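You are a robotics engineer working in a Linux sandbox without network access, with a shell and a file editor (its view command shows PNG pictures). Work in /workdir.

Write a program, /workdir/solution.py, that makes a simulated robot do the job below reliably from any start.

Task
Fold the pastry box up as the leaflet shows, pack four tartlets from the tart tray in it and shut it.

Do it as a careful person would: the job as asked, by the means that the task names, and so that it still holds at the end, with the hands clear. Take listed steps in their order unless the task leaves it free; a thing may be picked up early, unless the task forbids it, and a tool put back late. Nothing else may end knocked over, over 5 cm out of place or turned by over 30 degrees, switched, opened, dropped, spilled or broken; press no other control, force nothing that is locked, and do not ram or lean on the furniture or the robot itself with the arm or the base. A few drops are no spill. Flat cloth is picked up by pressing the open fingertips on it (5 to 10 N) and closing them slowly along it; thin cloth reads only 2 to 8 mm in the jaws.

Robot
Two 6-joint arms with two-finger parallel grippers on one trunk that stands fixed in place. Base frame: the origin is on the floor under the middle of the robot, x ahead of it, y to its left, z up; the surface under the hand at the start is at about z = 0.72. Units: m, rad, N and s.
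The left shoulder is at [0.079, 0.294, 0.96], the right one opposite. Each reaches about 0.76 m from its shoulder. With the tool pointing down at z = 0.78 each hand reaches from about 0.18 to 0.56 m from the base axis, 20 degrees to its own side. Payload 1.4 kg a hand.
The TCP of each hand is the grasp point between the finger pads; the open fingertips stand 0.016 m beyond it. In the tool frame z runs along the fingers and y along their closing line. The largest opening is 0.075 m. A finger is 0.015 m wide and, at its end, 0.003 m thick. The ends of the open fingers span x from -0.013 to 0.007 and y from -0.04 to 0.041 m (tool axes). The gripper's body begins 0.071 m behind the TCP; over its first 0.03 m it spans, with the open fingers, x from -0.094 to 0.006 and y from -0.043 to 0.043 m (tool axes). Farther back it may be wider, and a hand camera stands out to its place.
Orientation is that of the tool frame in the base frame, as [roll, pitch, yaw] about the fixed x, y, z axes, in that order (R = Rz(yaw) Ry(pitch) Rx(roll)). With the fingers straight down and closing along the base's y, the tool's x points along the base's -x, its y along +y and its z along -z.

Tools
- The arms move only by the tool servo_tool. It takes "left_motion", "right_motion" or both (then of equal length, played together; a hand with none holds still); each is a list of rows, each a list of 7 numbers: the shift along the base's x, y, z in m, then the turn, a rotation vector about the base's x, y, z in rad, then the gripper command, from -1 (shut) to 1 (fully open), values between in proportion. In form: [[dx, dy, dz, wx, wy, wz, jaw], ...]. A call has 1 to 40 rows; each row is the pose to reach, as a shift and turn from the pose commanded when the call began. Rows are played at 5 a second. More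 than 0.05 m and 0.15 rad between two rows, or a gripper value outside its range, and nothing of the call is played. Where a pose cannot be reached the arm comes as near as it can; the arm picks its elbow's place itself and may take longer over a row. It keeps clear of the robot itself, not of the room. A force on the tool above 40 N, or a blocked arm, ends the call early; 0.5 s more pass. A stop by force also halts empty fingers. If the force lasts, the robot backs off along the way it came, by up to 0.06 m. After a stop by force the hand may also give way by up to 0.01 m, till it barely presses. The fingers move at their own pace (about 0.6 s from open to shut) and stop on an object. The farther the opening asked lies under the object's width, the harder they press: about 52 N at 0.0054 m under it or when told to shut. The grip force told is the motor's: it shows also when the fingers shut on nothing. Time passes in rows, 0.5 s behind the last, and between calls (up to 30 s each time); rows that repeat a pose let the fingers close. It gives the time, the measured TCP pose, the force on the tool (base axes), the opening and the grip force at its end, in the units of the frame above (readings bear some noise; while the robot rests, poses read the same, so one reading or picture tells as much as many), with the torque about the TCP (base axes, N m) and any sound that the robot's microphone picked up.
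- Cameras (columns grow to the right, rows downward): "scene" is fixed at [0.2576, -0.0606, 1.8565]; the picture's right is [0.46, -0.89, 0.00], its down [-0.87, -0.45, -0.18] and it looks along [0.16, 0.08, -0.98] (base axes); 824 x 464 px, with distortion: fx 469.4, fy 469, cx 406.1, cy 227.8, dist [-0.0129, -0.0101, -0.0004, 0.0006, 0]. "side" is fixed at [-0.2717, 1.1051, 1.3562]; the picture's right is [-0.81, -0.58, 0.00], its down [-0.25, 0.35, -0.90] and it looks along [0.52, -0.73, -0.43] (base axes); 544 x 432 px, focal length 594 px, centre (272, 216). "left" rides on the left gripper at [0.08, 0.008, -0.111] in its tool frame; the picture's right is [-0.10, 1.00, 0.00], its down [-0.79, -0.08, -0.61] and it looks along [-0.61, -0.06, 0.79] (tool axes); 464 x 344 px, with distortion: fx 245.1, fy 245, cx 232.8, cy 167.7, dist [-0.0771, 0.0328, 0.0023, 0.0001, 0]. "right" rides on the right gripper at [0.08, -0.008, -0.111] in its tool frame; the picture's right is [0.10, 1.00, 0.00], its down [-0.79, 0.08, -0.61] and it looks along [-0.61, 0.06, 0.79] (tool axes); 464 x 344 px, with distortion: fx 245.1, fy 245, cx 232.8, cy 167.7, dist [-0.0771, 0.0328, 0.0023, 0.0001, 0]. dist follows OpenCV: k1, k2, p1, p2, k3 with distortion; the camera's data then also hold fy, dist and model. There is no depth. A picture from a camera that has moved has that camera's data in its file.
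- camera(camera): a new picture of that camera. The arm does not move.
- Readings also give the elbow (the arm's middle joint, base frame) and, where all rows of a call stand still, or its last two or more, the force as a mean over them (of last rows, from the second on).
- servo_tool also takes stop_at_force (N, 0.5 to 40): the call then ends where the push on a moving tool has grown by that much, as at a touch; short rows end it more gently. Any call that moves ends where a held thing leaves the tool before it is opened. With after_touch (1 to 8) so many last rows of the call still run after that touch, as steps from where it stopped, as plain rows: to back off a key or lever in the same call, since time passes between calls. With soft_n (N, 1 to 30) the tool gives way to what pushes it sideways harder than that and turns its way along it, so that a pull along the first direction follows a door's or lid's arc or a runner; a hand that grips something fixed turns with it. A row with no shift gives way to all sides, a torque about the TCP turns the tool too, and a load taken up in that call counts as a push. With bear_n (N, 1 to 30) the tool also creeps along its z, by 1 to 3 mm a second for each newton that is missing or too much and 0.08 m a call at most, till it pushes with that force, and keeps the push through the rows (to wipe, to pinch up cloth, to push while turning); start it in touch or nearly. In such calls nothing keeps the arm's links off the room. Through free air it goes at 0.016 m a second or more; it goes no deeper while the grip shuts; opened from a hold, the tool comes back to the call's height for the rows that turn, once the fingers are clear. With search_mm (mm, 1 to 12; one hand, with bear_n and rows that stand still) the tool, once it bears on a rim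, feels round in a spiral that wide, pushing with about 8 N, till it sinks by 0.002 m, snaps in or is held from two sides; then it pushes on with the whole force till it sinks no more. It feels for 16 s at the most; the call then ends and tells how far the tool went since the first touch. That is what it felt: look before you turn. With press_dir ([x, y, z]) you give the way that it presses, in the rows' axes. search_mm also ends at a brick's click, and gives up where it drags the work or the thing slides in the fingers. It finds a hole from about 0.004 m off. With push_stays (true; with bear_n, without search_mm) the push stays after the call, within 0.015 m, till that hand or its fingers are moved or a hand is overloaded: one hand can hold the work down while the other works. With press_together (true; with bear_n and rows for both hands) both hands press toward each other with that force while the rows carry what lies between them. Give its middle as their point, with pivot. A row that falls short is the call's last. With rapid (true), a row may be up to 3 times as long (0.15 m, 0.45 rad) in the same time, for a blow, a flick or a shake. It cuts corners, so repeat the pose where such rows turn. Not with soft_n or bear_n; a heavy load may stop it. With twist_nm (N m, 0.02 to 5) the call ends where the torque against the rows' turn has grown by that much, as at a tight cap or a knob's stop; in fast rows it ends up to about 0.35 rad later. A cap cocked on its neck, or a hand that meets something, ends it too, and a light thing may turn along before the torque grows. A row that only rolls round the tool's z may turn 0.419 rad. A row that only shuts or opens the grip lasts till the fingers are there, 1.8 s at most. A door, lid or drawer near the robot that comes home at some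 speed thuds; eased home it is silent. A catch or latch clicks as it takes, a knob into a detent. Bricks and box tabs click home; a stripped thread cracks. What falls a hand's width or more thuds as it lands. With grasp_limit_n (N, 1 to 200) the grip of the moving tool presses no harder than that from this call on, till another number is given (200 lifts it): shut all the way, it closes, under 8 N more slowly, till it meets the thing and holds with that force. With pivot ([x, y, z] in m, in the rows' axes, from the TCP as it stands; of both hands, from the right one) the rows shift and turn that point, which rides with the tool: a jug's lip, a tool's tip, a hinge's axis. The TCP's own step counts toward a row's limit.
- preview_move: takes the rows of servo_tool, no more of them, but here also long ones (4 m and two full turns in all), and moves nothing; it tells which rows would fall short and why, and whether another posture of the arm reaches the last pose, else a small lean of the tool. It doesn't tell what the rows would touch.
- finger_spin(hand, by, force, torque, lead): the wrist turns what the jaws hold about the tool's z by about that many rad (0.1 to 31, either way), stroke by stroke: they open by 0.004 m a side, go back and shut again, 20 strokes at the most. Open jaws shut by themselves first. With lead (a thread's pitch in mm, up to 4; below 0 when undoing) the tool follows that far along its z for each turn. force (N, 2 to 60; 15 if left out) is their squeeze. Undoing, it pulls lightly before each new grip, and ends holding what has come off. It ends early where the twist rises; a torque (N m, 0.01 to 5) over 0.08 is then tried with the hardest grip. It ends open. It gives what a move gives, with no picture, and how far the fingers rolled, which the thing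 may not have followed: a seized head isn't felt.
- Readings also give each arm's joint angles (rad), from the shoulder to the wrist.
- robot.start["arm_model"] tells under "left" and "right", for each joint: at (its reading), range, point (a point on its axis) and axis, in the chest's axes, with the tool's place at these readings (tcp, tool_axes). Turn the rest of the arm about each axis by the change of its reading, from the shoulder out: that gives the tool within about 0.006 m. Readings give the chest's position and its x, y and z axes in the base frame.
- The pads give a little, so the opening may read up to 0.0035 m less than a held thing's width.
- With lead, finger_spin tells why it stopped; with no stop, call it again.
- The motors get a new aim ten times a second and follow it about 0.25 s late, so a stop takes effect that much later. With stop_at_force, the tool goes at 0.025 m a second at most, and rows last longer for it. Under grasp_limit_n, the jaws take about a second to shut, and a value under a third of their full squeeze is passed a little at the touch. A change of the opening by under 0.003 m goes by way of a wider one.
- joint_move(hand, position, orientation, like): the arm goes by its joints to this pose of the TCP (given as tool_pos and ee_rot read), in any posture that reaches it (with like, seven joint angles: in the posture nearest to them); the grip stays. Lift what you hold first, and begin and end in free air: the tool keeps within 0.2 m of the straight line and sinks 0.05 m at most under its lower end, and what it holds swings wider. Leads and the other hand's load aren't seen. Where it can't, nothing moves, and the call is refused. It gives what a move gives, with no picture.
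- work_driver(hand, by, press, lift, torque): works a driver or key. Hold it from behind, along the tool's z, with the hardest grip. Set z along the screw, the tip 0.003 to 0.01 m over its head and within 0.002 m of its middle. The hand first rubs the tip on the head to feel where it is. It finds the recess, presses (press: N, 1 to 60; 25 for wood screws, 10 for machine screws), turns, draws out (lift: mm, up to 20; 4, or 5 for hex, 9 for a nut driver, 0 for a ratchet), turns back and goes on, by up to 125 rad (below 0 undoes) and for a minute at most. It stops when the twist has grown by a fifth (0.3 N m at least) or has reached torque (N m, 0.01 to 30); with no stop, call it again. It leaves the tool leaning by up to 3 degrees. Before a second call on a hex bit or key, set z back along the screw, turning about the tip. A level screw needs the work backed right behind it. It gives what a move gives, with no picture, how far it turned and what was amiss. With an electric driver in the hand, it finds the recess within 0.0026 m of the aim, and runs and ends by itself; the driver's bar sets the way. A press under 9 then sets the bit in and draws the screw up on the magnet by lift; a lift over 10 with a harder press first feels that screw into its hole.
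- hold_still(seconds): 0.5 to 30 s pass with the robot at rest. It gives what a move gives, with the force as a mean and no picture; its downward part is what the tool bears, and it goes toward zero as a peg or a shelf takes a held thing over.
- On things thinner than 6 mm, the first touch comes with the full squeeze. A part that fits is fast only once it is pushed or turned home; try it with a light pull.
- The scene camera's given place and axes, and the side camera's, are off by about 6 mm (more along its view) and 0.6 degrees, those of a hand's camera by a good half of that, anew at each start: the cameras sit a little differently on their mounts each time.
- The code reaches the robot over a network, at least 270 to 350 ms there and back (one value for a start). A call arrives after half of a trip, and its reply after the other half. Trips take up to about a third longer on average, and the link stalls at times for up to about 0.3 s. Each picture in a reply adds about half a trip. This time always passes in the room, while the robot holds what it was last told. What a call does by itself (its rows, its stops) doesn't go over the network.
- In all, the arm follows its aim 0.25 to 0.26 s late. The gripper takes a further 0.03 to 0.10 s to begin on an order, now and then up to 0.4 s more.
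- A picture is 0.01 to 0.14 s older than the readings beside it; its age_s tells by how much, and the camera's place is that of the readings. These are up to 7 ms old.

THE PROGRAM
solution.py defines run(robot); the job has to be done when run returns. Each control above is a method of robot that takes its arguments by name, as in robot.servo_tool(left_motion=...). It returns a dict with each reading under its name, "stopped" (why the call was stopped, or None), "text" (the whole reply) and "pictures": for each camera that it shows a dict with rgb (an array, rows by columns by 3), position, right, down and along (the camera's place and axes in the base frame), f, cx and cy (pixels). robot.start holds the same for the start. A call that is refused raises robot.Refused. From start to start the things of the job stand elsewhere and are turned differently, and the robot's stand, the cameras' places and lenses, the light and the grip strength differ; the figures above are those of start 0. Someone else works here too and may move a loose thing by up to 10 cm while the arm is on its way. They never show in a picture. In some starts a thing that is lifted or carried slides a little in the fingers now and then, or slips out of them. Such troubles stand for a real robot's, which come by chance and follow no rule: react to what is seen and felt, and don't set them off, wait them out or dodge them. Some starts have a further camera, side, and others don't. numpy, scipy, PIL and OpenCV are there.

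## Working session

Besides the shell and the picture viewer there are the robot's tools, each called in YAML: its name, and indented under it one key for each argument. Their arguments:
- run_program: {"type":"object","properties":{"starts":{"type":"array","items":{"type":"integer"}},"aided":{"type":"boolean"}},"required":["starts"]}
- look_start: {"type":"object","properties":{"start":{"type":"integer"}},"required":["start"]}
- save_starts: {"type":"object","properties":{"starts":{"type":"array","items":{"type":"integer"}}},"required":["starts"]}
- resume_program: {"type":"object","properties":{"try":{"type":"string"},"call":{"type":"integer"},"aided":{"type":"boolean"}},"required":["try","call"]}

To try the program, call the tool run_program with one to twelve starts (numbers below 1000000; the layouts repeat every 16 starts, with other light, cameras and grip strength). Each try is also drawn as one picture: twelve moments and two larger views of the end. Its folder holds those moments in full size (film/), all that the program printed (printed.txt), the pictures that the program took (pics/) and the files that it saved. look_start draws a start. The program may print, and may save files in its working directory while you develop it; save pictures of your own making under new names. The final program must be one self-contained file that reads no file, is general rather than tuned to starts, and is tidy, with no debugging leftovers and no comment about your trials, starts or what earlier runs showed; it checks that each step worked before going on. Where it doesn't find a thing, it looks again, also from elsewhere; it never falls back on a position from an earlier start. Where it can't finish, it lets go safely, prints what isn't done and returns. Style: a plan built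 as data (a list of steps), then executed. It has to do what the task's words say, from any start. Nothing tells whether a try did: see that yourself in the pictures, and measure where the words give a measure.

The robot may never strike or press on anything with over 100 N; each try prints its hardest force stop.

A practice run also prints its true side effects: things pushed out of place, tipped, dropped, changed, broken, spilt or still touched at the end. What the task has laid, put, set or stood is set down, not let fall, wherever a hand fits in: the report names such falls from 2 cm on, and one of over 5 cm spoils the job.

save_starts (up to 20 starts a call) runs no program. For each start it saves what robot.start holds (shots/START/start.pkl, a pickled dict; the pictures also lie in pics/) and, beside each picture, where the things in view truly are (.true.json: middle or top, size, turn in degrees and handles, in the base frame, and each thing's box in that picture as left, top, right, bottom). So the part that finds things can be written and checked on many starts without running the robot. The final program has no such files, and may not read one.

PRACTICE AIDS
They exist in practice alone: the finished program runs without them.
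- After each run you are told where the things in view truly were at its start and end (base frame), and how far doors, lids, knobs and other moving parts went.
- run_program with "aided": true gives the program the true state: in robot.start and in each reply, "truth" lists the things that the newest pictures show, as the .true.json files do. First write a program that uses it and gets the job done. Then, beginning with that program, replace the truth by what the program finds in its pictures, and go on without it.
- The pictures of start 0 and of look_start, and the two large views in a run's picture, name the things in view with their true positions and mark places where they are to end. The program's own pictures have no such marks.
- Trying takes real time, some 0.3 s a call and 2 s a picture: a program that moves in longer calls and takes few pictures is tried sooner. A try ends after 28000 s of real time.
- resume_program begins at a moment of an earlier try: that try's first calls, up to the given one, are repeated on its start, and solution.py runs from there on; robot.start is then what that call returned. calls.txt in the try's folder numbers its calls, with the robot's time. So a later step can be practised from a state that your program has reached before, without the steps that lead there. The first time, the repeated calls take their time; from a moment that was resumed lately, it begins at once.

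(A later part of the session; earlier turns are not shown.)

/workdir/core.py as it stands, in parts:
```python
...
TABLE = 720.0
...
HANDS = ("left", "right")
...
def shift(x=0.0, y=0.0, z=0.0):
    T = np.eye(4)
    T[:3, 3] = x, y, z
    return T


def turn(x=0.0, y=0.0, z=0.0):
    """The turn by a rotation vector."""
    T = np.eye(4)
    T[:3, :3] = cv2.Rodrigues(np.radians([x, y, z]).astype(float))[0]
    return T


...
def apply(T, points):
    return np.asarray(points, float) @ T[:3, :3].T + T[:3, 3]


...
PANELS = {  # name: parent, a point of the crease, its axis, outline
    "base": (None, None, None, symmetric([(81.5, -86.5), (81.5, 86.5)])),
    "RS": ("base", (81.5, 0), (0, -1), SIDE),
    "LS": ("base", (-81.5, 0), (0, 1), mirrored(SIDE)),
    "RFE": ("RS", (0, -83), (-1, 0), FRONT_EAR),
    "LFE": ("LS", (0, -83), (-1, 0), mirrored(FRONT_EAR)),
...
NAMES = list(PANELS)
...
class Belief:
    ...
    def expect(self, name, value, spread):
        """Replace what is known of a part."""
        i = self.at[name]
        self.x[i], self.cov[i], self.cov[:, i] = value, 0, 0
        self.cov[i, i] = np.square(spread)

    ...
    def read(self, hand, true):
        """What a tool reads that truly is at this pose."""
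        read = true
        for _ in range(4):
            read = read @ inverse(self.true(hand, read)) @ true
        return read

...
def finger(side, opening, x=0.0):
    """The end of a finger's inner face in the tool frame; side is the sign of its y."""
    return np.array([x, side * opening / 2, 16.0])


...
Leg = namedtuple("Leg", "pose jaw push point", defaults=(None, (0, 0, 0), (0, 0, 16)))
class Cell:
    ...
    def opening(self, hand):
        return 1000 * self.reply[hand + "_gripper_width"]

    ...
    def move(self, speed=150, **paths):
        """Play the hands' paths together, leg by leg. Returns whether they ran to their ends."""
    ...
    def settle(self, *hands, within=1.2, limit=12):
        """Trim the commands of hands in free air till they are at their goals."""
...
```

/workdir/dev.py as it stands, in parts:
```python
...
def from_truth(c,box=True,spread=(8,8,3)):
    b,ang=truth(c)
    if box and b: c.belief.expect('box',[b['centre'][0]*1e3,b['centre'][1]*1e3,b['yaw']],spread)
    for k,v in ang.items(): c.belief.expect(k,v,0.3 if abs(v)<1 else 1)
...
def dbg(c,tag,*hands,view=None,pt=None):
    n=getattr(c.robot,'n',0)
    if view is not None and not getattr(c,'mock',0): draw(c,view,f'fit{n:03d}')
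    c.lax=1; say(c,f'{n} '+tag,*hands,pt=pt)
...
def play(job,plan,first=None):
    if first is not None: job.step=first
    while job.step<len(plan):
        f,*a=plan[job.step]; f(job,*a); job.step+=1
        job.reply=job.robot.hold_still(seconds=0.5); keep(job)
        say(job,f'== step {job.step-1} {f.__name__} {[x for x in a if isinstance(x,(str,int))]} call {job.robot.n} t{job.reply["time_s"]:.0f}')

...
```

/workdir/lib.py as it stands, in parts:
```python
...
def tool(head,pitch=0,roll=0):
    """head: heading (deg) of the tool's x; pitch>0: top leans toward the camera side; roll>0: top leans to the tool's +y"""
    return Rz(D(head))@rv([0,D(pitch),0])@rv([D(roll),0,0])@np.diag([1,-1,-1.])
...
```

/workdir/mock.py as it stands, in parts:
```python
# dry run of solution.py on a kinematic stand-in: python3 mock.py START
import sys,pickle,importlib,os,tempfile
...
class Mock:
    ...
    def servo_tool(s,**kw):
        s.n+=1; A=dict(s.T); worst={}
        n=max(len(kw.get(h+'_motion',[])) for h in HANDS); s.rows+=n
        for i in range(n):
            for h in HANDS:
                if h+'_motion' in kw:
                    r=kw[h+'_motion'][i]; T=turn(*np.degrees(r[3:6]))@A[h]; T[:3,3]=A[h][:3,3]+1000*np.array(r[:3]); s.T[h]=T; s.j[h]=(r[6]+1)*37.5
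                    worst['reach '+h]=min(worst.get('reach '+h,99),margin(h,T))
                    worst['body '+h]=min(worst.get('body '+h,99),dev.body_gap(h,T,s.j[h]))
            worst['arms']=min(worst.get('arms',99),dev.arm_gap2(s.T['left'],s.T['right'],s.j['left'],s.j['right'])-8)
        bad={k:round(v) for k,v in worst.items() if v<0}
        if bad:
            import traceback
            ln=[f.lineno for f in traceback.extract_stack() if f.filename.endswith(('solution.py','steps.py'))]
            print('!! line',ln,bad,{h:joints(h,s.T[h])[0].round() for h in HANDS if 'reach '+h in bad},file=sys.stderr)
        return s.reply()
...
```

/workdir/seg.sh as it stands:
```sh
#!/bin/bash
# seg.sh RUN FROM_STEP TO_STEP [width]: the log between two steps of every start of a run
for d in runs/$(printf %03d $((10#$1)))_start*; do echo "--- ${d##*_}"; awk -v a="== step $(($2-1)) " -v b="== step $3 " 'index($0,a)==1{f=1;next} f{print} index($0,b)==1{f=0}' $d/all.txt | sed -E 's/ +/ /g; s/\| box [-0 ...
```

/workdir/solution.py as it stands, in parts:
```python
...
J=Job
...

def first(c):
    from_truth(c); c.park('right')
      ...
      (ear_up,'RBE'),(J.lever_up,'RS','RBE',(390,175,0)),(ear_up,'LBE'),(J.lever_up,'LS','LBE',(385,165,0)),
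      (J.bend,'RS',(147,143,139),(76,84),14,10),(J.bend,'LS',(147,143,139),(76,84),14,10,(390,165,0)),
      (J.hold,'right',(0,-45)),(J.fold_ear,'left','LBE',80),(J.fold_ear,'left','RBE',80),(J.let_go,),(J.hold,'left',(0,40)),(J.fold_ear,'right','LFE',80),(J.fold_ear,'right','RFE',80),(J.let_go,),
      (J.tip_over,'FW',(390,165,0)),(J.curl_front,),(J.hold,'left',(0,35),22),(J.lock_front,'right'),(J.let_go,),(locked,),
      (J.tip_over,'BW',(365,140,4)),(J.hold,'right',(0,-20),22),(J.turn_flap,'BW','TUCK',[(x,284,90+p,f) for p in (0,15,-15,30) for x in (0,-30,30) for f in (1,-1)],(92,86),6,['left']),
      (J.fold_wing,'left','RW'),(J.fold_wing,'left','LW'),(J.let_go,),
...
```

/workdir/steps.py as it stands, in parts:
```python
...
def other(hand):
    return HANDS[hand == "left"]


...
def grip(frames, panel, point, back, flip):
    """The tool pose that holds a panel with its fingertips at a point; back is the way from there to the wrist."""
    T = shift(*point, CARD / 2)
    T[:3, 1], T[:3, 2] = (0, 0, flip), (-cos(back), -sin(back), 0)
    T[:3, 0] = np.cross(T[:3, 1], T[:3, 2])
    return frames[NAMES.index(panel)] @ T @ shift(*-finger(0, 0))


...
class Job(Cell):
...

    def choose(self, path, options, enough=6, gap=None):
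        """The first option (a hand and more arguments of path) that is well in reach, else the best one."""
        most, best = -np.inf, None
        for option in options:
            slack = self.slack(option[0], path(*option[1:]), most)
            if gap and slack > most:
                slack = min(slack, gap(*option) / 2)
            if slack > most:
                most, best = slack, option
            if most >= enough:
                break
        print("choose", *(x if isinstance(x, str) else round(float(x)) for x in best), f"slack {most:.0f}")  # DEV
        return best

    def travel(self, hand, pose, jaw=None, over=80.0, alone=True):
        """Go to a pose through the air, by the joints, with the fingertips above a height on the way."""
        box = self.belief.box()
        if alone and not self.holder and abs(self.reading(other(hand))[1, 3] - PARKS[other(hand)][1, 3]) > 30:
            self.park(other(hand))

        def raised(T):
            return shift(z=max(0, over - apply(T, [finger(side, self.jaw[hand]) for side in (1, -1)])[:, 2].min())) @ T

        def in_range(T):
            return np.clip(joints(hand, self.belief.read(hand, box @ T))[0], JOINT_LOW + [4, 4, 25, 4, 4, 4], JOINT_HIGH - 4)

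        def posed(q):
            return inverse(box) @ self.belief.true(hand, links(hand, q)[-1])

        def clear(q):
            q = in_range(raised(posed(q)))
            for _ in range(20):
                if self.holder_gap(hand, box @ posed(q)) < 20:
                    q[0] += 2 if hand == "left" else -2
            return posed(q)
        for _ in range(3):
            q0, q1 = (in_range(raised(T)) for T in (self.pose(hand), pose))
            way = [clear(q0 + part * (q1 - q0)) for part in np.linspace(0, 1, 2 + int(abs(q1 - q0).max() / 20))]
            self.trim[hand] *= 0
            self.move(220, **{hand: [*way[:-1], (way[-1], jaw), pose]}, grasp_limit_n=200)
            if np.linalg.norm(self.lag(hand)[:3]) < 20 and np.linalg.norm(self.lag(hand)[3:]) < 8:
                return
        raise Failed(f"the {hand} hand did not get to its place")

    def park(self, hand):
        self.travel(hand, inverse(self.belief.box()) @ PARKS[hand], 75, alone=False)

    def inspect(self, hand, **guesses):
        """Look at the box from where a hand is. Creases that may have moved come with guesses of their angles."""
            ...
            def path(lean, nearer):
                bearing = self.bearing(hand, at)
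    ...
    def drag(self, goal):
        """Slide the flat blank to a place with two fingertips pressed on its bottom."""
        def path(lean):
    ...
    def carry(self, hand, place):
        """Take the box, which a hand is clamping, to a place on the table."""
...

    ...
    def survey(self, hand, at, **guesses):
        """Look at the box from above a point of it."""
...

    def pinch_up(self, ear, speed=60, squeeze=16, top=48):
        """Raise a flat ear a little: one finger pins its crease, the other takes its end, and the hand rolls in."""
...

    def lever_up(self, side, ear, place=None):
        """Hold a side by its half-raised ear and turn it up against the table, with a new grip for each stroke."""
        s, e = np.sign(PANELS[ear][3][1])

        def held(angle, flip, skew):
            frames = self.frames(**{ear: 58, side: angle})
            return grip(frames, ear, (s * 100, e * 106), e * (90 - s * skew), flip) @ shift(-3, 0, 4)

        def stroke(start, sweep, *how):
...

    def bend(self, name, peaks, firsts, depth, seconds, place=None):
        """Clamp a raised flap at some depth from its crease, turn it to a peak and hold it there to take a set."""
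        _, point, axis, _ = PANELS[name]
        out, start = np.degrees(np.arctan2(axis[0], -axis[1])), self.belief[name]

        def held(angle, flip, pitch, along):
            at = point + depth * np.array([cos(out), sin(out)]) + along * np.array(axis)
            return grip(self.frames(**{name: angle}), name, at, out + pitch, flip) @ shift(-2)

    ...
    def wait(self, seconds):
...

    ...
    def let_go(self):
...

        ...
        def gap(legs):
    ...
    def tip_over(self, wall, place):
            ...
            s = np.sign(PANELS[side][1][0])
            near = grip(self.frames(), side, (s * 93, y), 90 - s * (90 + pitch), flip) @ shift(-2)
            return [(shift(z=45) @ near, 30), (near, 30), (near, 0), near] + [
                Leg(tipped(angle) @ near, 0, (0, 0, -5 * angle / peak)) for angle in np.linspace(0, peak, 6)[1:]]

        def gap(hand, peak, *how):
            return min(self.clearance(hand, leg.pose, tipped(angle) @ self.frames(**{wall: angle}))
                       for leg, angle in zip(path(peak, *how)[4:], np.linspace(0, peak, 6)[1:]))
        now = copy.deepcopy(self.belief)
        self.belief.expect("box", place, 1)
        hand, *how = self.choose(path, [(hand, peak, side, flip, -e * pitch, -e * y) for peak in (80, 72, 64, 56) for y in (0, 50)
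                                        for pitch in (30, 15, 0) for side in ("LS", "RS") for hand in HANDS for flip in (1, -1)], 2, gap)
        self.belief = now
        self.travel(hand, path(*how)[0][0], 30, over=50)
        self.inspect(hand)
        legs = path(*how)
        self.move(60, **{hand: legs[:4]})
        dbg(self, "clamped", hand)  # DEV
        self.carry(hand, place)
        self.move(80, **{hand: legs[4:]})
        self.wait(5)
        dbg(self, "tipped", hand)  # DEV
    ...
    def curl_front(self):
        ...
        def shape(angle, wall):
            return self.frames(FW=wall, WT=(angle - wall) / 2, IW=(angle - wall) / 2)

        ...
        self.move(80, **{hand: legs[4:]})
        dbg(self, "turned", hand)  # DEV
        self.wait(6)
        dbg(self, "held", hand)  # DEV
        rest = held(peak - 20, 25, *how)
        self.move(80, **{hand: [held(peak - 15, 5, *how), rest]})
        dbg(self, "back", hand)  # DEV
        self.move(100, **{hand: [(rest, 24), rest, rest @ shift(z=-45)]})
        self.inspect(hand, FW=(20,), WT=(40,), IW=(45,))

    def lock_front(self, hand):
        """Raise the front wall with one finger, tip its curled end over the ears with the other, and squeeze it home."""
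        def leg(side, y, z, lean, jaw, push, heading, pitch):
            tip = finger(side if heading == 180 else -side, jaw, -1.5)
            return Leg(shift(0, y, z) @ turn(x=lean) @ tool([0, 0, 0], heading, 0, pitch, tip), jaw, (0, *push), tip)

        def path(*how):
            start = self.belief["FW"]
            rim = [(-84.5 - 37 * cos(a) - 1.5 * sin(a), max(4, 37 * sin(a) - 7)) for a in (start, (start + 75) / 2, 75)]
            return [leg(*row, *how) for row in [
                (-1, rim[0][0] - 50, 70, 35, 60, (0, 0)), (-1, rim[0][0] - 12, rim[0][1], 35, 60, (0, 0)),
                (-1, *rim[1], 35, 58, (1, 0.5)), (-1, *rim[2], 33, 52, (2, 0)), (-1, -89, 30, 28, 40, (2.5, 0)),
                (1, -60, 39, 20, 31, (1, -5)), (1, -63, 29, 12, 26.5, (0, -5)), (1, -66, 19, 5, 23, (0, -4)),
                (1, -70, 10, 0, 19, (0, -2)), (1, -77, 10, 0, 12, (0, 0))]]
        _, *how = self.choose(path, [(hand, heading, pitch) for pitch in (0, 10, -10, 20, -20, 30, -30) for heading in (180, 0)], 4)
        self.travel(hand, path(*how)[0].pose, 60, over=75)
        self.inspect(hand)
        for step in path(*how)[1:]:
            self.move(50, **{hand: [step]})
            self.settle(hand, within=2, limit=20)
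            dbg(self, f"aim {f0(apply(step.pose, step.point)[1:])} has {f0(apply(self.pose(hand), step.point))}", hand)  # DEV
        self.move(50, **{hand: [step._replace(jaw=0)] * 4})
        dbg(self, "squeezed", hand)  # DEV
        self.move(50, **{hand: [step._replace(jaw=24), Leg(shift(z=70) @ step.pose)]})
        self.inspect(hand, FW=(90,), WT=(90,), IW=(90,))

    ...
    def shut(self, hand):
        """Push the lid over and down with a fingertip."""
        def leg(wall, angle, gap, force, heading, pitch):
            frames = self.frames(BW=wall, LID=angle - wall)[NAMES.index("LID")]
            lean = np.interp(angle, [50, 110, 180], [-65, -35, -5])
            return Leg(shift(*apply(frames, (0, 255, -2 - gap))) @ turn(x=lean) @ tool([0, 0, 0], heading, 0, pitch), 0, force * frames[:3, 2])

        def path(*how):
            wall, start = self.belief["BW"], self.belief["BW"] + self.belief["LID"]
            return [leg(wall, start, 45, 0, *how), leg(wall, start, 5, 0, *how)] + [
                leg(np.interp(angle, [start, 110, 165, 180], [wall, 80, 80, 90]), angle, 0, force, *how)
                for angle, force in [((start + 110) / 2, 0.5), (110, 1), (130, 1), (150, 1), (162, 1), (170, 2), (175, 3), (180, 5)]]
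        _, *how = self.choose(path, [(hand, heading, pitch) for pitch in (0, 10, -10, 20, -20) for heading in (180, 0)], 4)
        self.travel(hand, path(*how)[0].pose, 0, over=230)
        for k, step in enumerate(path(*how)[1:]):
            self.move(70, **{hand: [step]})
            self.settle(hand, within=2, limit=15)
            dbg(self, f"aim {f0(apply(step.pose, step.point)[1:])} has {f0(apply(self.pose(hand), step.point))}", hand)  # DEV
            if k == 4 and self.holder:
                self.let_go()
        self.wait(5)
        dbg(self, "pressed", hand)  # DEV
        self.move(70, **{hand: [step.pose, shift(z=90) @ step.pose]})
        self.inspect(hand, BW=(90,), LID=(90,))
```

```bash
cd /workdir && python3 - <<'EOF'
s=open('steps.py').read()
a=s.index("    def lever_up("); b=s.index("    def bend(")
s=s[:a]+'''    def lever_up(self, side, ear, place):
        """Hold a side by its half-raised ear, take the blank to a place, and turn the side up against the table."""
        s, e = np.sign(PANELS[ear][3][1])

        def held(angle, flip, skew):
            frames = self.frames(**{ear: 58, side: angle})
            return grip(frames, ear, (s * 100, e * 106), e * (90 - s * skew), flip) @ shift(-3, 0, 4)

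        def stroke(start, sweep, *how):
            return [held(angle, *how) for angle in np.linspace(start, start + sweep, 6)]

        def options(start, hands, flips):
            return [(hand, start, sweep, flip, start + skew) for sweep in (74, 66, 58, 50, 42, 34) if start + sweep < 108
                    for skew in (15, 5, 25, 10, 20, 0, -10, -20) for hand in hands for flip in flips]
        hand, angle, sweep, flip, skew = self.choose(stroke, options(self.belief[side], HANDS, (1, -1)), 2, place=place)
        near = held(angle, flip, skew)
        self.travel(hand, shift(0, e * 20, 35) @ near, 40, over=45)
        self.inspect(hand)
        self.settle(hand)
        self.move(60, **{hand: [shift(0, e * 20, -3) @ near, (shift(0, e * 6, -3) @ near, 14), (near, 0), near]})
        dbg(self, "clamped", hand)  # DEV
        if self.holds(hand):
            self.carry(hand, place)
        for strokes in range(1, 5):
            if not self.holds(hand):
                break
            self.move(90, **{hand: stroke(angle, sweep, flip, skew)[1:]})
            self.wait(2)
            dbg(self, "turned", hand)  # DEV
            angle = 0.53 * (angle + sweep)
            back = held(angle, flip, skew)
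            self.move(100, **{hand: [back]})
            if angle > 46 or strokes == 4:
                break
            _, _, sweep, _, skew = self.choose(stroke, options(angle, [hand], [flip]), 2)
            again = held(angle, flip, skew)
            self.move(100, **{hand: [(back, 9), back, again, again, (again, 0), again]})
            dbg(self, "again", hand)  # DEV
        back = self.goal[hand].pose
        self.move(100, **{hand: [(back, 20), back, back @ shift(z=-45)]})
        self.survey(hand, (s * 70, e * 50), **{side: (angle,), ear: (30,)})

    def holds(self, hand):
        """Whether a hand that was told to shut has card between its fingers."""
        return self.opening(hand) > 0.8

'''+s[b:]
a=s.index("    def choose("); b=s.index("    def travel(")
s=s[:a]+'''    def choose(self, path, options, enough=6, gap=None, place=None):
        """The first option (a hand and more arguments of path) that is well in reach, else the best one.

        With a place, the path begins where the box is, and is run after the box was carried there.
        """
        most, best, now = -np.inf, None, self.belief
        then = copy.deepcopy(now)
        if place is not None:
            then.expect("box", place, 1)
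        for option in options:
            self.belief = then
            slack = self.slack(option[0], path(*option[1:]), most)
            if gap and slack > most:
                slack = min(slack, gap(*option) / 2)
            self.belief = now
            if place is not None and slack > most:
                slack = min(slack, self.slack(option[0], path(*option[1:])[:1]))
            if slack > most:
                most, best = slack, option
            if most >= enough:
                break
        print("choose", *(x if isinstance(x, str) else round(float(x)) for x in best), f"slack {most:.0f}")  # DEV
        return best

'''+s[b:]
s=s.replace('''        now = copy.deepcopy(self.belief)
        self.belief.expect("box", place, 1)
''','').replace('''for flip in (1, -1)], 2, gap)
        self.belief = now
''','''for flip in (1, -1)], 2, gap, place)
''')
open('steps.py','w').write(s)
p=open('solution.py').read()
a=p.index("def first("); b=p.index("      (J.bend,'RS'")
p=p[:a]+'''X=[385]
class At:
    def __init__(s,dx,y,yaw): s.v=(dx,y,yaw)
    def __call__(s,c): return np.array(s.v)+[c.x0,0,0]
def first(c):
    from_truth(c); c.park('right'); c.x0=np.clip(c.belief['box'][0],385,415)
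def side_up(c,side,ear,at):
    for _ in range(6):
        if c.belief[side]>38: return
        if c.belief[ear]<10: c.pinch_up(ear)
        else: c.lever_up(side,ear,at)
    print('RESULT side failed'); raise SystemExit
def place(c,at):
    for _ in range(4):
        if np.hypot(*(c.belief['box'][:2]-at[:2]))>25: c.drag(shift(*at[:2],TABLE)@turn(z=c.belief['box'][2]))
def locked(c):
    if c.belief['IW']<70: print('RESULT not locked'); raise SystemExit
PLAN=[(first,),(J.calibrate,'left'),(place,At(-5,175,0)),(J.calibrate,'right'),
      (side_up,'RS','RBE',At(0,175,10)),(side_up,'LS','LBE',At(0,175,-5)),
'''+p[b:]
p=p.replace("(390,165,0)","At(0,165,0)").replace("(365,140,4)","At(-25,140,4)")
open('solution.py','w').write(p)
d=open('dev.py').read()
d=d.replace("f,*a=plan[job.step]; f(job,*a)","f,*a=plan[job.step]; a=[x(job) if type(x).__name__=='At' else x for x in a]; f(job,*a)")
open('dev.py','w').write(d)
EOF
python3 mock.py 10 4 2>&1 | grep -vE "slack ([2-9]|[0-9][0-9])$" | tail
```

```text
  File "/workdir/solution.py", line 34, in run
    play(begin(robot,Job),PLAN)
    ~~~~^^^^^^^^^^^^^^^^^^^^^^^
  File "/workdir/dev.py", line 138, in play
    f,*a=plan[job.step]; a=[x(job) if type(x).__name__=='At' else x for x in a]; f(job,*a); job.step+=1
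                                                                                 ~^^^^^^^^
  File "/workdir/steps.py", line 329, in bend
    if place:
       ^^^^^
ValueError: The truth value of an array with more than one element is ambiguous. Use a.any() or a.all()
```

```bash
cd /workdir && sed -i 's/        if place:$/        if place is not None:/' steps.py && python3 mock.py 10 4 2>&1 | grep -vE "slack ([2-9]|[0-9][0-9])$" | tail
```

```text
!! line [34, 554] {'arms': -7} {}
!! line [34, 555] {'arms': -6} {}
!! line [34, 554] {'arms': -20} {}
!! line [34, 555] {'arms': -19} {}
!! line [34, 561] {'arms': -15} {}
choose left 96 0 97 254 100 -1 slack -5
start 10 calls 203 rows 1578
choose left 0 34 -1 0 slack -1
choose left 96 30 97 254 90 -1 slack -1
start 4 calls 198 rows 1533
```

```bash
cd /workdir && python3 - <<'EOF'
s=open('steps.py').read()
s=s.replace("def lever_up(self, side, ear, place):","def lever_up(self, side, ear, place, then):")
s=s.replace('''            if angle > 46 or strokes == 4:
                break''','''            if angle > 46 or strokes == 4:
                if self.holds(hand):
                    self.carry(hand, then)
                break''')
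s=s.replace('''            if k == 4 and self.holder:
                self.let_go()''','''            if k == 3 and self.holder:
                self.let_go()
                self.park(other(hand))''')
open('steps.py','w').write(s)
p=open('solution.py').read()
p=p.replace("def side_up(c,side,ear,at):","def side_up(c,side,ear,*at):").replace("c.lever_up(side,ear,at)","c.lever_up(side,ear,*at)")
p=p.replace("At(0,175,10)),(side_up,'LS','LBE',At(0,175,-5))","At(0,175,10),At(0,175,-5)),(side_up,'LS','LBE',At(0,175,-5),At(0,165,0))")
open('solution.py','w').write(p)
EOF
python3 mock.py 10 4 2>&1 | grep -vE "slack ([2-9]|[0-9][0-9])$" | tail
```

```text
!! line [34, 17, 272, 122] {'reach left': -2} {'left': array([ 4., 69., 42., 59., 53., 17.])}
!! line [34, 17, 275] {'reach left': -1} {'left': array([ 2., 69., 51., 49., 53., 15.])}
!! line [34, 539, 524] {'reach left': -5} {'left': array([ 20.,  39.,  80.,  78.,  42., 121.])}
!! line [34, 539, 517, 122] {'reach left': -1} {'left': array([23., 48., 58., 87., 52., 55.])}
!! line [34, 539, 520] {'reach left': -1} {'left': array([19., 46., 70., 74., 51., 50.])}
choose left 96 0 97 254 100 -1 slack -5
start 10 calls 206 rows 1581
choose left 96 30 97 254 90 -1 slack -1
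start 4 calls 201 rows 1559
```

run_program:
  starts: [4,10]
  aided: true

```text
start 4: the program ran to its end; ended at 541 s after 234 calls; force stops 0; side effects: none; picture: runs/068_start4/film.png
truly, at the start (base frame, m): pastry box middle [0.38, 0.09, 0.721], turned 29.0 degrees; tartlet middle [0.57, -0.16, 0.733], turned 99.0 degrees; pastry box inside top [0.379, 0.092, 0.723], turned 29.0 degrees; tartlet middle [0.496, -0.181, 0.733], turned 122.0 degrees; tartlet middle [0.42, -0.185, 0.733], turned 145.0 degrees; tartlet middle [0.346, -0.205, 0.733], turned 168.0 degrees; pastry box left side middle [0.293, 0.041, 0.721], turned to 0.0 degrees (shut 90.0, open 0.0); pastry box left back ear middle [0.242, 0.133, 0.721], turned to 0.0 degrees (shut 90.0, open 0.0); pastry box back wall middle [0.328, 0.182, 0.721], turned to -0.0 degrees (shut 90.0, open 0.0); pastry box front wall middle [0.431, -0.001, 0.721], turned to -0.0 degrees (shut 90.0, open 0.0); pastry box left front ear middle [0.345, -0.051, 0.721], turned to 0.0 degrees (shut 90.0, open 0.0); pastry box right side middle [0.467, 0.139, 0.721], turned to 0.0 degrees (shut 90.0, open 0.0); pastry box wall top middle [0.442, -0.02, 0.721], turned to 0.0 degrees (shut 90.0, open 0.0); pastry box inner wall middle [0.453, -0.039, 0.721], turned to 0.0 degrees (shut 90.0, open 0.0); pastry box right back ear middle [0.416, 0.23, 0.721], turned to 0.0 degrees (shut 90.0, open 0.0); pastry box right front ear middle [0.519, 0.047, 0.721], turned to 0.0 degrees (shut 90.0, open 0.0)
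truly, at the end (base frame, m): pastry box middle [0.399, 0.206, 0.721], turned -2.0 degrees; tartlet middle [0.57, -0.16, 0.733], turned 99.0 degrees; pastry box inside top [0.399, 0.208, 0.723], turned -2.0 degrees; tartlet middle [0.496, -0.181, 0.733], turned 122.0 degrees; tartlet middle [0.42, -0.185, 0.733], turned 145.0 degrees; tartlet middle [0.346, -0.205, 0.733], turned 168.0 degrees; pastry box inner wall middle [0.394, 0.084, 0.765], turned to 29.5 degrees (shut 90.0, open 0.0); pastry box wall top middle [0.394, 0.086, 0.744], turned to 25.8 degrees (shut 90.0, open 0.0); pastry box front wall middle [0.395, 0.104, 0.731], turned to 32.0 degrees (shut 90.0, open 0.0); pastry box left front ear middle [0.333, 0.122, 0.744], turned to 82.3 degrees (shut 90.0, open 0.0); pastry box right front ear middle [0.458, 0.118, 0.744], turned to 83.9 degrees (shut 90.0, open 0.0); pastry box right side middle [0.483, 0.203, 0.74], turned to 79.8 degrees (shut 90.0, open 0.0); pastry box left side middle [0.314, 0.209, 0.74], turned to 79.3 degrees (shut 90.0, open 0.0); pastry box right back ear middle [0.466, 0.29, 0.743], turned to 81.4 degrees (shut 90.0, open 0.0); pastry box left back ear middle [0.337, 0.296, 0.743], turned to 78.9 degrees (shut 90.0, open 0.0); pastry box back wall middle [0.402, 0.311, 0.721], turned to -0.0 degrees (shut 90.0, open 0.0)
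truly, parts that move: pastry box left side turns from 90 (shut) to 0 (open) degrees: 0 at the start, -0.8 to 139.4 on the way, 79.3 at the end; pastry box left back ear turns from 90 (shut) to 0 (open) degrees: 0 at the start, -9 to 153.8 on the way, 78.9 at the end; pastry box back wall turns from 90 (shut) to 0 (open) degrees: -0 at the start, -5 to 0.9 on the way, -0 at the end; pastry box front wall turns from 90 (shut) to 0 (open) degrees: -0 at the start, -0 to 67.6 on the way, 32 at the end; pastry box left front ear turns from 90 (shut) to 0 (open) degrees: 0 at the start, -7.1 to 157.7 on the way, 82.3 at the end; pastry box right side turns from 90 (shut) to 0 (open) degrees: 0 at the start, -0.4 to 145.9 on the way, 79.8 at the end; pastry box wall top turns from 90 (shut) to 0 (open) degrees: 0 at the start, 0 to 57.5 on the way, 25.8 at the end; pastry box inner wall turns from 90 (shut) to 0 (open) degrees: 0 at the start, 0 to 126.3 on the way, 29.5 at the end
  !! 208 stopped in row 1 (right hand): the held thing left the tool; the commanded pose is now the
RESULT not locked

start 10: the program ran to its end; ended at 548 s after 241 calls; force stops 0; side effects: none; picture: runs/068_start10/film.png
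truly, at the start (base frame, m): pastry box middle [0.467, 0.17, 0.721], turned -21.0 degrees; tartlet middle [0.509, -0.157, 0.733], turned -117.0 degrees; pastry box inside top [0.468, 0.171, 0.723], turned -21.0 degrees; tartlet middle [0.454, -0.104, 0.733], turned -140.0 degrees; tartlet middle [0.607, -0.273, 0.733], turned -71.0 degrees; tartlet middle [0.552, -0.22, 0.733], turned -94.0 degrees; pastry box left front ear middle [0.336, 0.106, 0.721], turned to 0.0 degrees (shut 90.0, open 0.0); pastry box left side middle [0.374, 0.205, 0.721], turned to 0.0 degrees (shut 90.0, open 0.0); pastry box front wall middle [0.43, 0.071, 0.721], turned to -0.0 degrees (shut 90.0, open 0.0); pastry box wall top middle [0.422, 0.051, 0.721], turned to 0.0 degrees (shut 90.0, open 0.0); pastry box inner wall middle [0.414, 0.031, 0.721], turned to 0.0 degrees (shut 90.0, open 0.0); pastry box left back ear middle [0.411, 0.303, 0.721], turned to 0.0 degrees (shut 90.0, open 0.0); pastry box right front ear middle [0.523, 0.035, 0.721], turned to 0.0 degrees (shut 90.0, open 0.0); pastry box right side middle [0.561, 0.134, 0.721], turned to 0.0 degrees (shut 90.0, open 0.0); pastry box back wall middle [0.505, 0.268, 0.721], turned to -0.0 degrees (shut 90.0, open 0.0); pump valve middle [0.37, -0.507, 0.73], turned -90.0 degrees
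truly, at the end (base frame, m): pastry box middle [0.429, 0.202, 0.721], turned -1.0 degrees; tartlet middle [0.509, -0.157, 0.733], turned -117.0 degrees; pastry box inside top [0.429, 0.203, 0.723], turned -1.0 degrees; tartlet middle [0.454, -0.104, 0.733], turned -140.0 degrees; tartlet middle [0.607, -0.273, 0.733], turned -71.0 degrees; tartlet middle [0.552, -0.22, 0.733], turned -94.0 degrees; pastry box inner wall middle [0.426, 0.076, 0.76], turned to 60.9 degrees (shut 90.0, open 0.0); pastry box wall top middle [0.426, 0.079, 0.74], turned to 1.3 degrees (shut 90.0, open 0.0); pastry box front wall middle [0.426, 0.098, 0.73], turned to 27.7 degrees (shut 90.0, open 0.0); pastry box left front ear middle [0.362, 0.117, 0.745], turned to 82.4 degrees (shut 90.0, open 0.0); pastry box right front ear middle [0.489, 0.116, 0.744], turned to 86.9 degrees (shut 90.0, open 0.0); pastry box right side middle [0.513, 0.2, 0.74], turned to 79.9 degrees (shut 90.0, open 0.0); pastry box left side middle [0.342, 0.203, 0.74], turned to 74.9 degrees (shut 90.0, open 0.0); pastry box right back ear middle [0.495, 0.287, 0.743], turned to 80.8 degrees (shut 90.0, open 0.0); pastry box left back ear middle [0.365, 0.288, 0.745], turned to 84.0 degrees (shut 90.0, open 0.0); pastry box back wall middle [0.431, 0.307, 0.721], turned to 0.0 degrees (shut 90.0, open 0.0)
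truly, parts that move: pastry box left front ear turns from 90 (shut) to 0 (open) degrees: 0 at the start, -1.2 to 158.3 on the way, 82.4 at the end; pastry box left side turns from 90 (shut) to 0 (open) degrees: 0 at the start, -0.9 to 135 on the way, 74.9 at the end; pastry box front wall turns from 90 (shut) to 0 (open) degrees: -0 at the start, -0 to 73.3 on the way, 27.7 at the end; pastry box wall top turns from 90 (shut) to 0 (open) degrees: 0 at the start, 0 to 13.8 on the way, 1.3 at the end; pastry box inner wall turns from 90 (shut) to 0 (open) degrees: 0 at the start, 0 to 133.5 on the way, 60.9 at the end; pastry box left back ear turns from 90 (shut) to 0 (open) degrees: 0 at the start, 0 to 164.4 on the way, 84 at the end; pastry box right front ear turns from 90 (shut) to 0 (open) degrees: 0 at the start, -23 to 156.9 on the way, 86.9 at the end; pastry box right side turns from 90 (shut) to 0 (open) degrees: 0 at the start, -0.1 to 146 on the way, 79.9 at the end
  !! 216 stopped in row 1 (right hand): the held thing left the tool; the commanded pose is now the
RESULT not locked
```

```bash
cd /workdir && ./seg.sh 68 17 19 175 | sed -E 's/ (LBE|RBE|RS|LS|RFE|LFE)[0-9]+//g' | grep -vE "^== |choose" | awk '/---/{n=0} n++<19'; grep -h "^== step [45] " runs/068*/all.txt | cut -c1-150
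```

```text
--- start10
191 see 0.91 d1.0  FW29 WT1 
195 clamped | l 16.0 -136.6 41.3 F -1 -2 5 w2.0 g54  FW19 WT14 IW21 
196 turned | l 20.9 -111.7 23.4 F -3 4 12 w1.8 g54 | box 14 -4 3 y1 t1 WT2 IW133 BW-1 
197 held | l 20.9 -111.7 23.3 F -1 2 10 w1.8 g54 | box 14 -4 2 y1 t1 WT2 IW134 
198 back | l 18.8 -119.1 40.6 F -1 1 0 w1.8 g54  FW13 WT2 IW101 
200 see 0.87 d1.2  FW13 WT1 IW78 
203 see 0.82 d0.7  FW13 IW78 
204 pinned | l -2.1 41.7 0.5 F -2 -0 24 w0.0 g38  FW13 WT1 
207 see 0.88 d0.2  FW13 WT1 IW78 
209 aim -133 4 has -0 -132 4 | r -1.5 -107.1 20.8 F -0 -0 1 w60.0  FW13 WT1 IW78 
213 aim -112 19 has 1 -112 18 | r -0.4 -87.6 34.1 F 1 -1 -1 w58.5  FW38 WT1 IW78 
215 aim -96 29 has 0 -97 28 | r -1.1 -74.9 41.3 F -2 -8 -2 w52.3 g2  FW64 WT1 IW78 
 !! 216 stopped in row 1 (right hand): the held thing left the tool; the commanded pose is now the
219 aim -89 30 has -1 -84 34 | r -2.3 -65.9 42.9 F 0 1 -1 w40.1  FW50 WT1 IW78 
223 aim -60 39 has 0 -59 36 | r -1.3 -73.5 30.2 F 0 1 -1 w31.3  FW31 IW75 
225 aim -63 29 has 0 -63 28 | r -1.3 -76.1 25.1 F 0 -0 1 w26.0  FW31 IW75 
227 aim -66 19 has 1 -65 18 | r -0.7 -76.3 16.8 F 2 1 -0 w23.1  FW32 IW75 
231 aim -70 10 has 4 -66 15 | r 2.7 -75.7 13.9 F 2 2 4 w19.4 g2  FW30 WT2 IW75 
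--- start4
181 see 0.80 d0.7  FW29 WT1 
185 clamped | l 18.3 -135.3 34.7 F -1 -1 1 w2.3 g54  FW31 WT6 IW6 
186 turned | l 15.0 -118.6 11.9 F 1 -2 4 w2.3 g54 | box 2 -4 3 y-4 t1 WT8 IW125 BW-1 
187 held | l 15.0 -118.2 11.6 F 0 -1 5 w2.3 g54 | box 2 -4 3 y-4 t1 WT7 IW126 BW-1 
188 back | l 18.2 -118.7 33.6 F 0 -0 -3 w2.3 g54 | box 3 -3 4 y-2 t1 FW17 WT4 IW92 
190 see 0.87 d0.5  FW16 WT1 IW74 
193 see 0.83 d0.3  FW16 WT1 IW74 
194 pinned | l -1.4 38.5 0.3 F -0 -1 22 w0.0 g38  FW16 WT1 
197 see 0.77 d0.5  FW16 WT1 IW74 
199 aim -132 4 has 1 -133 4 | r -0.5 -107.8 21.2 F -1 -1 1 w60.0  FW16 WT1 IW74 
203 aim -111 19 has -0 -113 18 | r -1.6 -89.3 34.2 F -1 -6 -0 w58.4  FW36 WT1 IW74 
207 aim -96 29 has -1 -96 29 | r -2.3 -73.5 42.7 F 3 -4 -0 w52.2 g2  FW68 WT1 IW74 
 !! 208 stopped in row 1 (right hand): the held thing left the tool; the commanded pose is now the
211 aim -89 30 has 1 -83 35 | r -0.9 -65.4 43.8 F -3 -3 1 w40.2  FW37 WT1 IW74 
215 aim -60 39 has 0 -59 38 | r -0.9 -73.7 32.1 F 3 2 -1 w30.9  FW26 IW71 
217 aim -63 29 has 0 -64 28 | r -1.3 -76.8 25.1 F -1 -1 1 w26.1  FW27 IW71 
220 aim -66 19 has -1 -66 19 | r -2.1 -77.8 17.3 F -0 -1 -0 w23.1  FW28 IW71 
224 aim -70 10 has 3 -67 15 | r 1.5 -76.8 14.3 F 0 1 4 w19.5 g2  FW24 WT2 IW71 
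== step 4 side_up ['RS', 'RBE'] call 72 t150 | box 6 -2 2 y1 t0 RS47 RBE32 
== step 5 side_up ['LS', 'LBE'] call 100 t204 | box 5 -2 2 y0 t0 RS47 LS45 RBE32 LBE28 
== step 4 side_up ['RS', 'RBE'] call 59 t125 | box 6 -10 2 y-1 t0 RS53 RBE30 LBE1 
== step 5 side_up ['LS', 'LBE'] call 90 t201 | box 4 -8 2 y-1 t0 RS52 LS43 RBE30 LBE33 LW1 
```

```bash
cd /workdir && python3 - <<'EOF'
s=open('steps.py').read()
a=s.index("    def lock_front("); b=s.index("        for step in path(*how)[1:]:\n            self.move(50, **{hand: [step]})\n            self.settle(hand, within=2, limit=20)")
s=s[:a]+'''    def lock_front(self, hand):
        """Roll the curled front over the ears with one fingertip, and squeeze it home against the other."""
        def leg(angles, depth, gap, lean, jaw, force, heading, pitch):
            inner = self.frames(**dict(zip(("FW", "WT", "IW"), angles)))[NAMES.index("IW")]
            tip = finger(1 if heading == 180 else -1, jaw + 3, -1.5)
            pose = shift(*apply(inner, (0, -130.5 - depth, -1.5 - gap))) @ turn(x=lean) @ tool([0, 0, 0], heading, 0, pitch, tip)
            return Leg(pose, jaw, force * inner[:3, 2], tip)

        def path(*how):
            wall, top, inner = now = [self.belief[name] for name in ("FW", "WT", "IW")]
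            return [leg(*row, *how) for row in [
                (now, 55, 18, 38, 0, 0), (now, 25, 10, 38, 0, 0), (((wall + 80) / 2, top, inner + 4), 26, 0, 35, 0, 1),
                ((80, top + 2, inner + 8), 26, 0, 25, 36, 2), ((86, top + 15, 95), 25, 0, 20, 29, 4), ((88, 45, 95), 25, 0, 10, 24, 3),
                ((89, 70, 92), 27, 0, 3, 19, 1), ((90, 88, 90), 28, 0, 0, 12, 0)]]
        _, *how = self.choose(path, [(hand, heading, pitch) for pitch in (0, 10, -10, 20, -20, 30, -30) for heading in (180, 0)], 4)
        self.travel(hand, path(*how)[0].pose, 0, over=75)
        self.inspect(hand)
'''+s[b:]
s=s.replace("self.frames(FW=wall, WT=(angle - wall) / 2, IW=(angle - wall) / 2)","self.frames(FW=wall, WT=5, IW=angle - wall - 5)").replace("FW=(20,), WT=(40,), IW=(45,))","FW=(15,), IW=(76,))")
open('steps.py','w').write(s)
p=open('solution.py').read()
p=p.replace("(J.hold,'left',(0,35),22)","(J.hold,'left',(0,35),26)")
open('solution.py','w').write(p)
EOF
python3 mock.py 4 2>&1 | grep -vE "slack ([2-9]|[0-9][0-9])$" | tail
```

```text
!! line [34, 539, 517, 122] {'reach left': -1} {'left': array([23., 48., 58., 87., 52., 55.])}
!! line [34, 539, 520] {'reach left': -1} {'left': array([19., 46., 70., 74., 51., 50.])}
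choose left 96 30 97 254 90 -1 slack -1
start 4 calls 199 rows 1556
```

run_program:
  starts: [4,7]
  aided: true

```text
start 4: the program crashed; ended at 623 s after 264 calls; force stops 0; side effects: tart box is still touched; picture: runs/069_start4/film.png
truly, at the start (base frame, m): pastry box middle [0.38, 0.09, 0.721], turned 29.0 degrees; tartlet middle [0.57, -0.16, 0.733], turned 99.0 degrees; pastry box inside top [0.379, 0.092, 0.723], turned 29.0 degrees; tartlet middle [0.496, -0.181, 0.733], turned 122.0 degrees; tartlet middle [0.42, -0.185, 0.733], turned 145.0 degrees; tartlet middle [0.346, -0.205, 0.733], turned 168.0 degrees; pastry box left side middle [0.293, 0.041, 0.721], turned to 0.0 degrees (shut 90.0, open 0.0); pastry box left back ear middle [0.242, 0.133, 0.721], turned to 0.0 degrees (shut 90.0, open 0.0); pastry box back wall middle [0.328, 0.182, 0.721], turned to -0.0 degrees (shut 90.0, open 0.0); pastry box front wall middle [0.431, -0.001, 0.721], turned to -0.0 degrees (shut 90.0, open 0.0); pastry box left front ear middle [0.345, -0.051, 0.721], turned to 0.0 degrees (shut 90.0, open 0.0); pastry box right side middle [0.467, 0.139, 0.721], turned to 0.0 degrees (shut 90.0, open 0.0); pastry box wall top middle [0.442, -0.02, 0.721], turned to 0.0 degrees (shut 90.0, open 0.0); pastry box inner wall middle [0.453, -0.039, 0.721], turned to 0.0 degrees (shut 90.0, open 0.0); pastry box right back ear middle [0.416, 0.23, 0.721], turned to 0.0 degrees (shut 90.0, open 0.0); pastry box right front ear middle [0.519, 0.047, 0.721], turned to 0.0 degrees (shut 90.0, open 0.0)
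truly, at the end (base frame, m): pastry box middle [0.366, 0.133, 0.721], turned 2.0 degrees; tartlet middle [0.57, -0.16, 0.733], turned 99.0 degrees; pastry box inside top [0.366, 0.134, 0.723], turned 2.0 degrees; tartlet middle [0.496, -0.181, 0.733], turned 122.0 degrees; tartlet middle [0.42, -0.185, 0.733], turned 145.0 degrees; tartlet middle [0.346, -0.205, 0.733], turned 168.0 degrees; pastry box front wall middle [0.37, 0.028, 0.726], turned to 12.8 degrees (shut 90.0, open 0.0); pastry box left front ear middle [0.306, 0.044, 0.744], turned to 81.5 degrees (shut 90.0, open 0.0); pastry box right front ear middle [0.432, 0.049, 0.744], turned to 82.7 degrees (shut 90.0, open 0.0); pastry box left side middle [0.281, 0.129, 0.74], turned to 79.2 degrees (shut 90.0, open 0.0); pastry box right side middle [0.451, 0.136, 0.74], turned to 79.2 degrees (shut 90.0, open 0.0); pastry box wall top middle [0.37, 0.006, 0.731], turned to 0.8 degrees (shut 90.0, open 0.0); pastry box inner wall middle [0.37, 0.003, 0.75], turned to 74.8 degrees (shut 90.0, open 0.0); pastry box back wall middle [0.362, 0.233, 0.733], turned to 39.9 degrees (shut 90.0, open 0.0); pastry box left back ear middle [0.298, 0.217, 0.743], turned to 79.4 degrees (shut 90.0, open 0.0); pastry box right back ear middle [0.427, 0.221, 0.743], turned to 81.8 degrees (shut 90.0, open 0.0)
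truly, parts that move: pastry box left side turns from 90 (shut) to 0 (open) degrees: 0 at the start, -0.1 to 139.8 on the way, 79.2 at the end; pastry box left back ear turns from 90 (shut) to 0 (open) degrees: 0 at the start, -10.1 to 153.7 on the way, 79.4 at the end; pastry box back wall turns from 90 (shut) to 0 (open) degrees: -0 at the start, -9.3 to 70.9 on the way, 39.9 at the end; pastry box front wall turns from 90 (shut) to 0 (open) degrees: -0 at the start, -0 to 54.3 on the way, 12.8 at the end; pastry box left front ear turns from 90 (shut) to 0 (open) degrees: 0 at the start, -8 to 158 on the way, 81.5 at the end; pastry box right side turns from 90 (shut) to 0 (open) degrees: 0 at the start, -0.8 to 145.8 on the way, 79.2 at the end; pastry box wall top turns from 90 (shut) to 0 (open) degrees: 0 at the start, 0 to 6.2 on the way, 0.8 at the end; pastry box inner wall turns from 90 (shut) to 0 (open) degrees: 0 at the start, 0 to 130.5 on the way, 74.8 at the end
Traceback (most recent call last):
  File "solution.py", line 34, in run
    play(begin(robot,Job),PLAN)
    ~~~~^^^^^^^^^^^^^^^^^^^^^^^
  File "/workdir/dev.py", line 138, in play
    f,*a=plan[job.step]; a=[x(job) if type(x).__name__=='At' else x for x in a]; f(job,*a); job.step+=1
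                                                                                 ~^^^^^^^^
  File "/workdir/steps.py", line 539, in fold_wing
    self.turn_flap(wing, wing, grips, (147, 141, 134, 124, 112, 104, 96), 8, [hand], (0, 15, 30))
    ~~~~~~~~~~~~~~^^^^^^^^^^^^^^^^^^^^^^^^^^^^^^^^^^^^^^^^^^^^^^^^^^^^^^^^^^^^^^^^^^^^^^^^^^^^^^^
  File "/workdir/steps.py", line 517, in turn_flap
    self.travel(hand, outside, 36, over=apply(outside, finger(0, 0))[2] + 10)
    ~~~~~~~~~~~^^^^^^^^^^^^^^^^^^^^^^^^^^^^^^^^^^^^^^^^^^^^^^^^^^^^^^^^^^^^^^
  File "/workdir/steps.py", line 125, in travel
    raise Failed(f"the {hand} hand did not get to its place")
core.Failed: the left hand did not get to its place

start 7: the program crashed; ended at 624 s after 263 calls; force stops 0; side effects: tart box is still touched; picture: runs/069_start7/film.png
truly, at the start (base frame, m): pastry box middle [0.352, -0.018, 0.721], turned -15.0 degrees; tartlet middle [0.374, -0.299, 0.733], turned 121.0 degrees; pastry box inside top [0.352, -0.016, 0.723], turned -15.0 degrees; tartlet middle [0.521, -0.337, 0.733], turned 75.0 degrees; tartlet middle [0.299, -0.287, 0.733], turned 144.0 degrees; tartlet middle [0.446, -0.326, 0.733], turned 98.0 degrees; pastry box left side middle [0.255, 0.008, 0.721], turned to 0.0 degrees (shut 90.0, open 0.0); pastry box left front ear middle [0.227, -0.094, 0.721], turned to 0.0 degrees (shut 90.0, open 0.0); tart tray middle [0.41, -0.312, 0.724], turned 75.0 degrees; pastry box front wall middle [0.324, -0.12, 0.721], turned to -0.0 degrees (shut 90.0, open 0.0); hopper lid middle [0.36, -0.507, 0.736], turned -90.0 degrees; pastry box wall top middle [0.318, -0.141, 0.721], turned to 0.0 degrees (shut 90.0, open 0.0); pastry box inner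 wall middle [0.313, -0.161, 0.721], turned to 0.0 degrees (shut 90.0, open 0.0); pastry box left back ear middle [0.283, 0.109, 0.721], turned to 0.0 degrees (shut 90.0, open 0.0); pastry box back wall middle [0.379, 0.084, 0.721], turned to -0.0 degrees (shut 90.0, open 0.0); pastry box right side middle [0.448, -0.044, 0.721], turned to 0.0 degrees (shut 90.0, open 0.0)
truly, at the end (base frame, m): pastry box middle [0.359, 0.146, 0.721], turned 5.0 degrees; tartlet middle [0.374, -0.299, 0.733], turned 121.0 degrees; pastry box inside top [0.359, 0.148, 0.723], turned 5.0 degrees; tartlet middle [0.521, -0.337, 0.733], turned 75.0 degrees; tartlet middle [0.299, -0.287, 0.733], turned 144.0 degrees; tartlet middle [0.446, -0.326, 0.733], turned 98.0 degrees; pastry box front wall middle [0.367, 0.041, 0.725], turned to 11.5 degrees (shut 90.0, open 0.0); pastry box left front ear middle [0.303, 0.054, 0.744], turned to 79.4 degrees (shut 90.0, open 0.0); pastry box right front ear middle [0.428, 0.066, 0.744], turned to 84.2 degrees (shut 90.0, open 0.0); pastry box left side middle [0.274, 0.139, 0.74], turned to 79.3 degrees (shut 90.0, open 0.0); pastry box inner wall middle [0.369, 0.022, 0.749], turned to 81.5 degrees (shut 90.0, open 0.0); pastry box wall top middle [0.369, 0.02, 0.73], turned to 11.8 degrees (shut 90.0, open 0.0); pastry box right side middle [0.443, 0.153, 0.74], turned to 79.9 degrees (shut 90.0, open 0.0); pastry box back wall middle [0.351, 0.247, 0.733], turned to 40.2 degrees (shut 90.0, open 0.0); pastry box left back ear middle [0.288, 0.227, 0.743], turned to 81.2 degrees (shut 90.0, open 0.0); pastry box right back ear middle [0.416, 0.238, 0.743], turned to 80.6 degrees (shut 90.0, open 0.0)
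truly, parts that move: pastry box left side turns from 90 (shut) to 0 (open) degrees: 0 at the start, -0.4 to 139.8 on the way, 79.3 at the end; pastry box left front ear turns from 90 (shut) to 0 (open) degrees: 0 at the start, -7.9 to 153 on the way, 79.4 at the end; pastry box front wall turns from 90 (shut) to 0 (open) degrees: -0 at the start, -0 to 54.7 on the way, 11.5 at the end; pastry box wall top turns from 90 (shut) to 0 (open) degrees: 0 at the start, 0 to 26.8 on the way, 11.8 at the end; pastry box inner wall turns from 90 (shut) to 0 (open) degrees: 0 at the start, 0 to 141.2 on the way, 81.5 at the end; pastry box left back ear turns from 90 (shut) to 0 (open) degrees: 0 at the start, -10.1 to 155.4 on the way, 81.2 at the end; pastry box back wall turns from 90 (shut) to 0 (open) degrees: -0 at the start, -1.3 to 70.3 on the way, 40.2 at the end; pastry box right side turns from 90 (shut) to 0 (open) degrees: 0 at the start, -0.3 to 146.4 on the way, 79.9 at the end
Traceback (most recent call last):
  File "solution.py", line 34, in run
    play(begin(robot,Job),PLAN)
    ~~~~^^^^^^^^^^^^^^^^^^^^^^^
  File "/workdir/dev.py", line 138, in play
    f,*a=plan[job.step]; a=[x(job) if type(x).__name__=='At' else x for x in a]; f(job,*a); job.step+=1
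                                                                                 ~^^^^^^^^
  File "/workdir/steps.py", line 539, in fold_wing
    self.turn_flap(wing, wing, grips, (147, 141, 134, 124, 112, 104, 96), 8, [hand], (0, 15, 30))
    ~~~~~~~~~~~~~~^^^^^^^^^^^^^^^^^^^^^^^^^^^^^^^^^^^^^^^^^^^^^^^^^^^^^^^^^^^^^^^^^^^^^^^^^^^^^^^
  File "/workdir/steps.py", line 517, in turn_flap
    self.travel(hand, outside, 36, over=apply(outside, finger(0, 0))[2] + 10)
    ~~~~~~~~~~~^^^^^^^^^^^^^^^^^^^^^^^^^^^^^^^^^^^^^^^^^^^^^^^^^^^^^^^^^^^^^^
  File "/workdir/steps.py", line 125, in travel
    raise Failed(f"the {hand} hand did not get to its place")
core.Failed: the left hand did not get to its place
```

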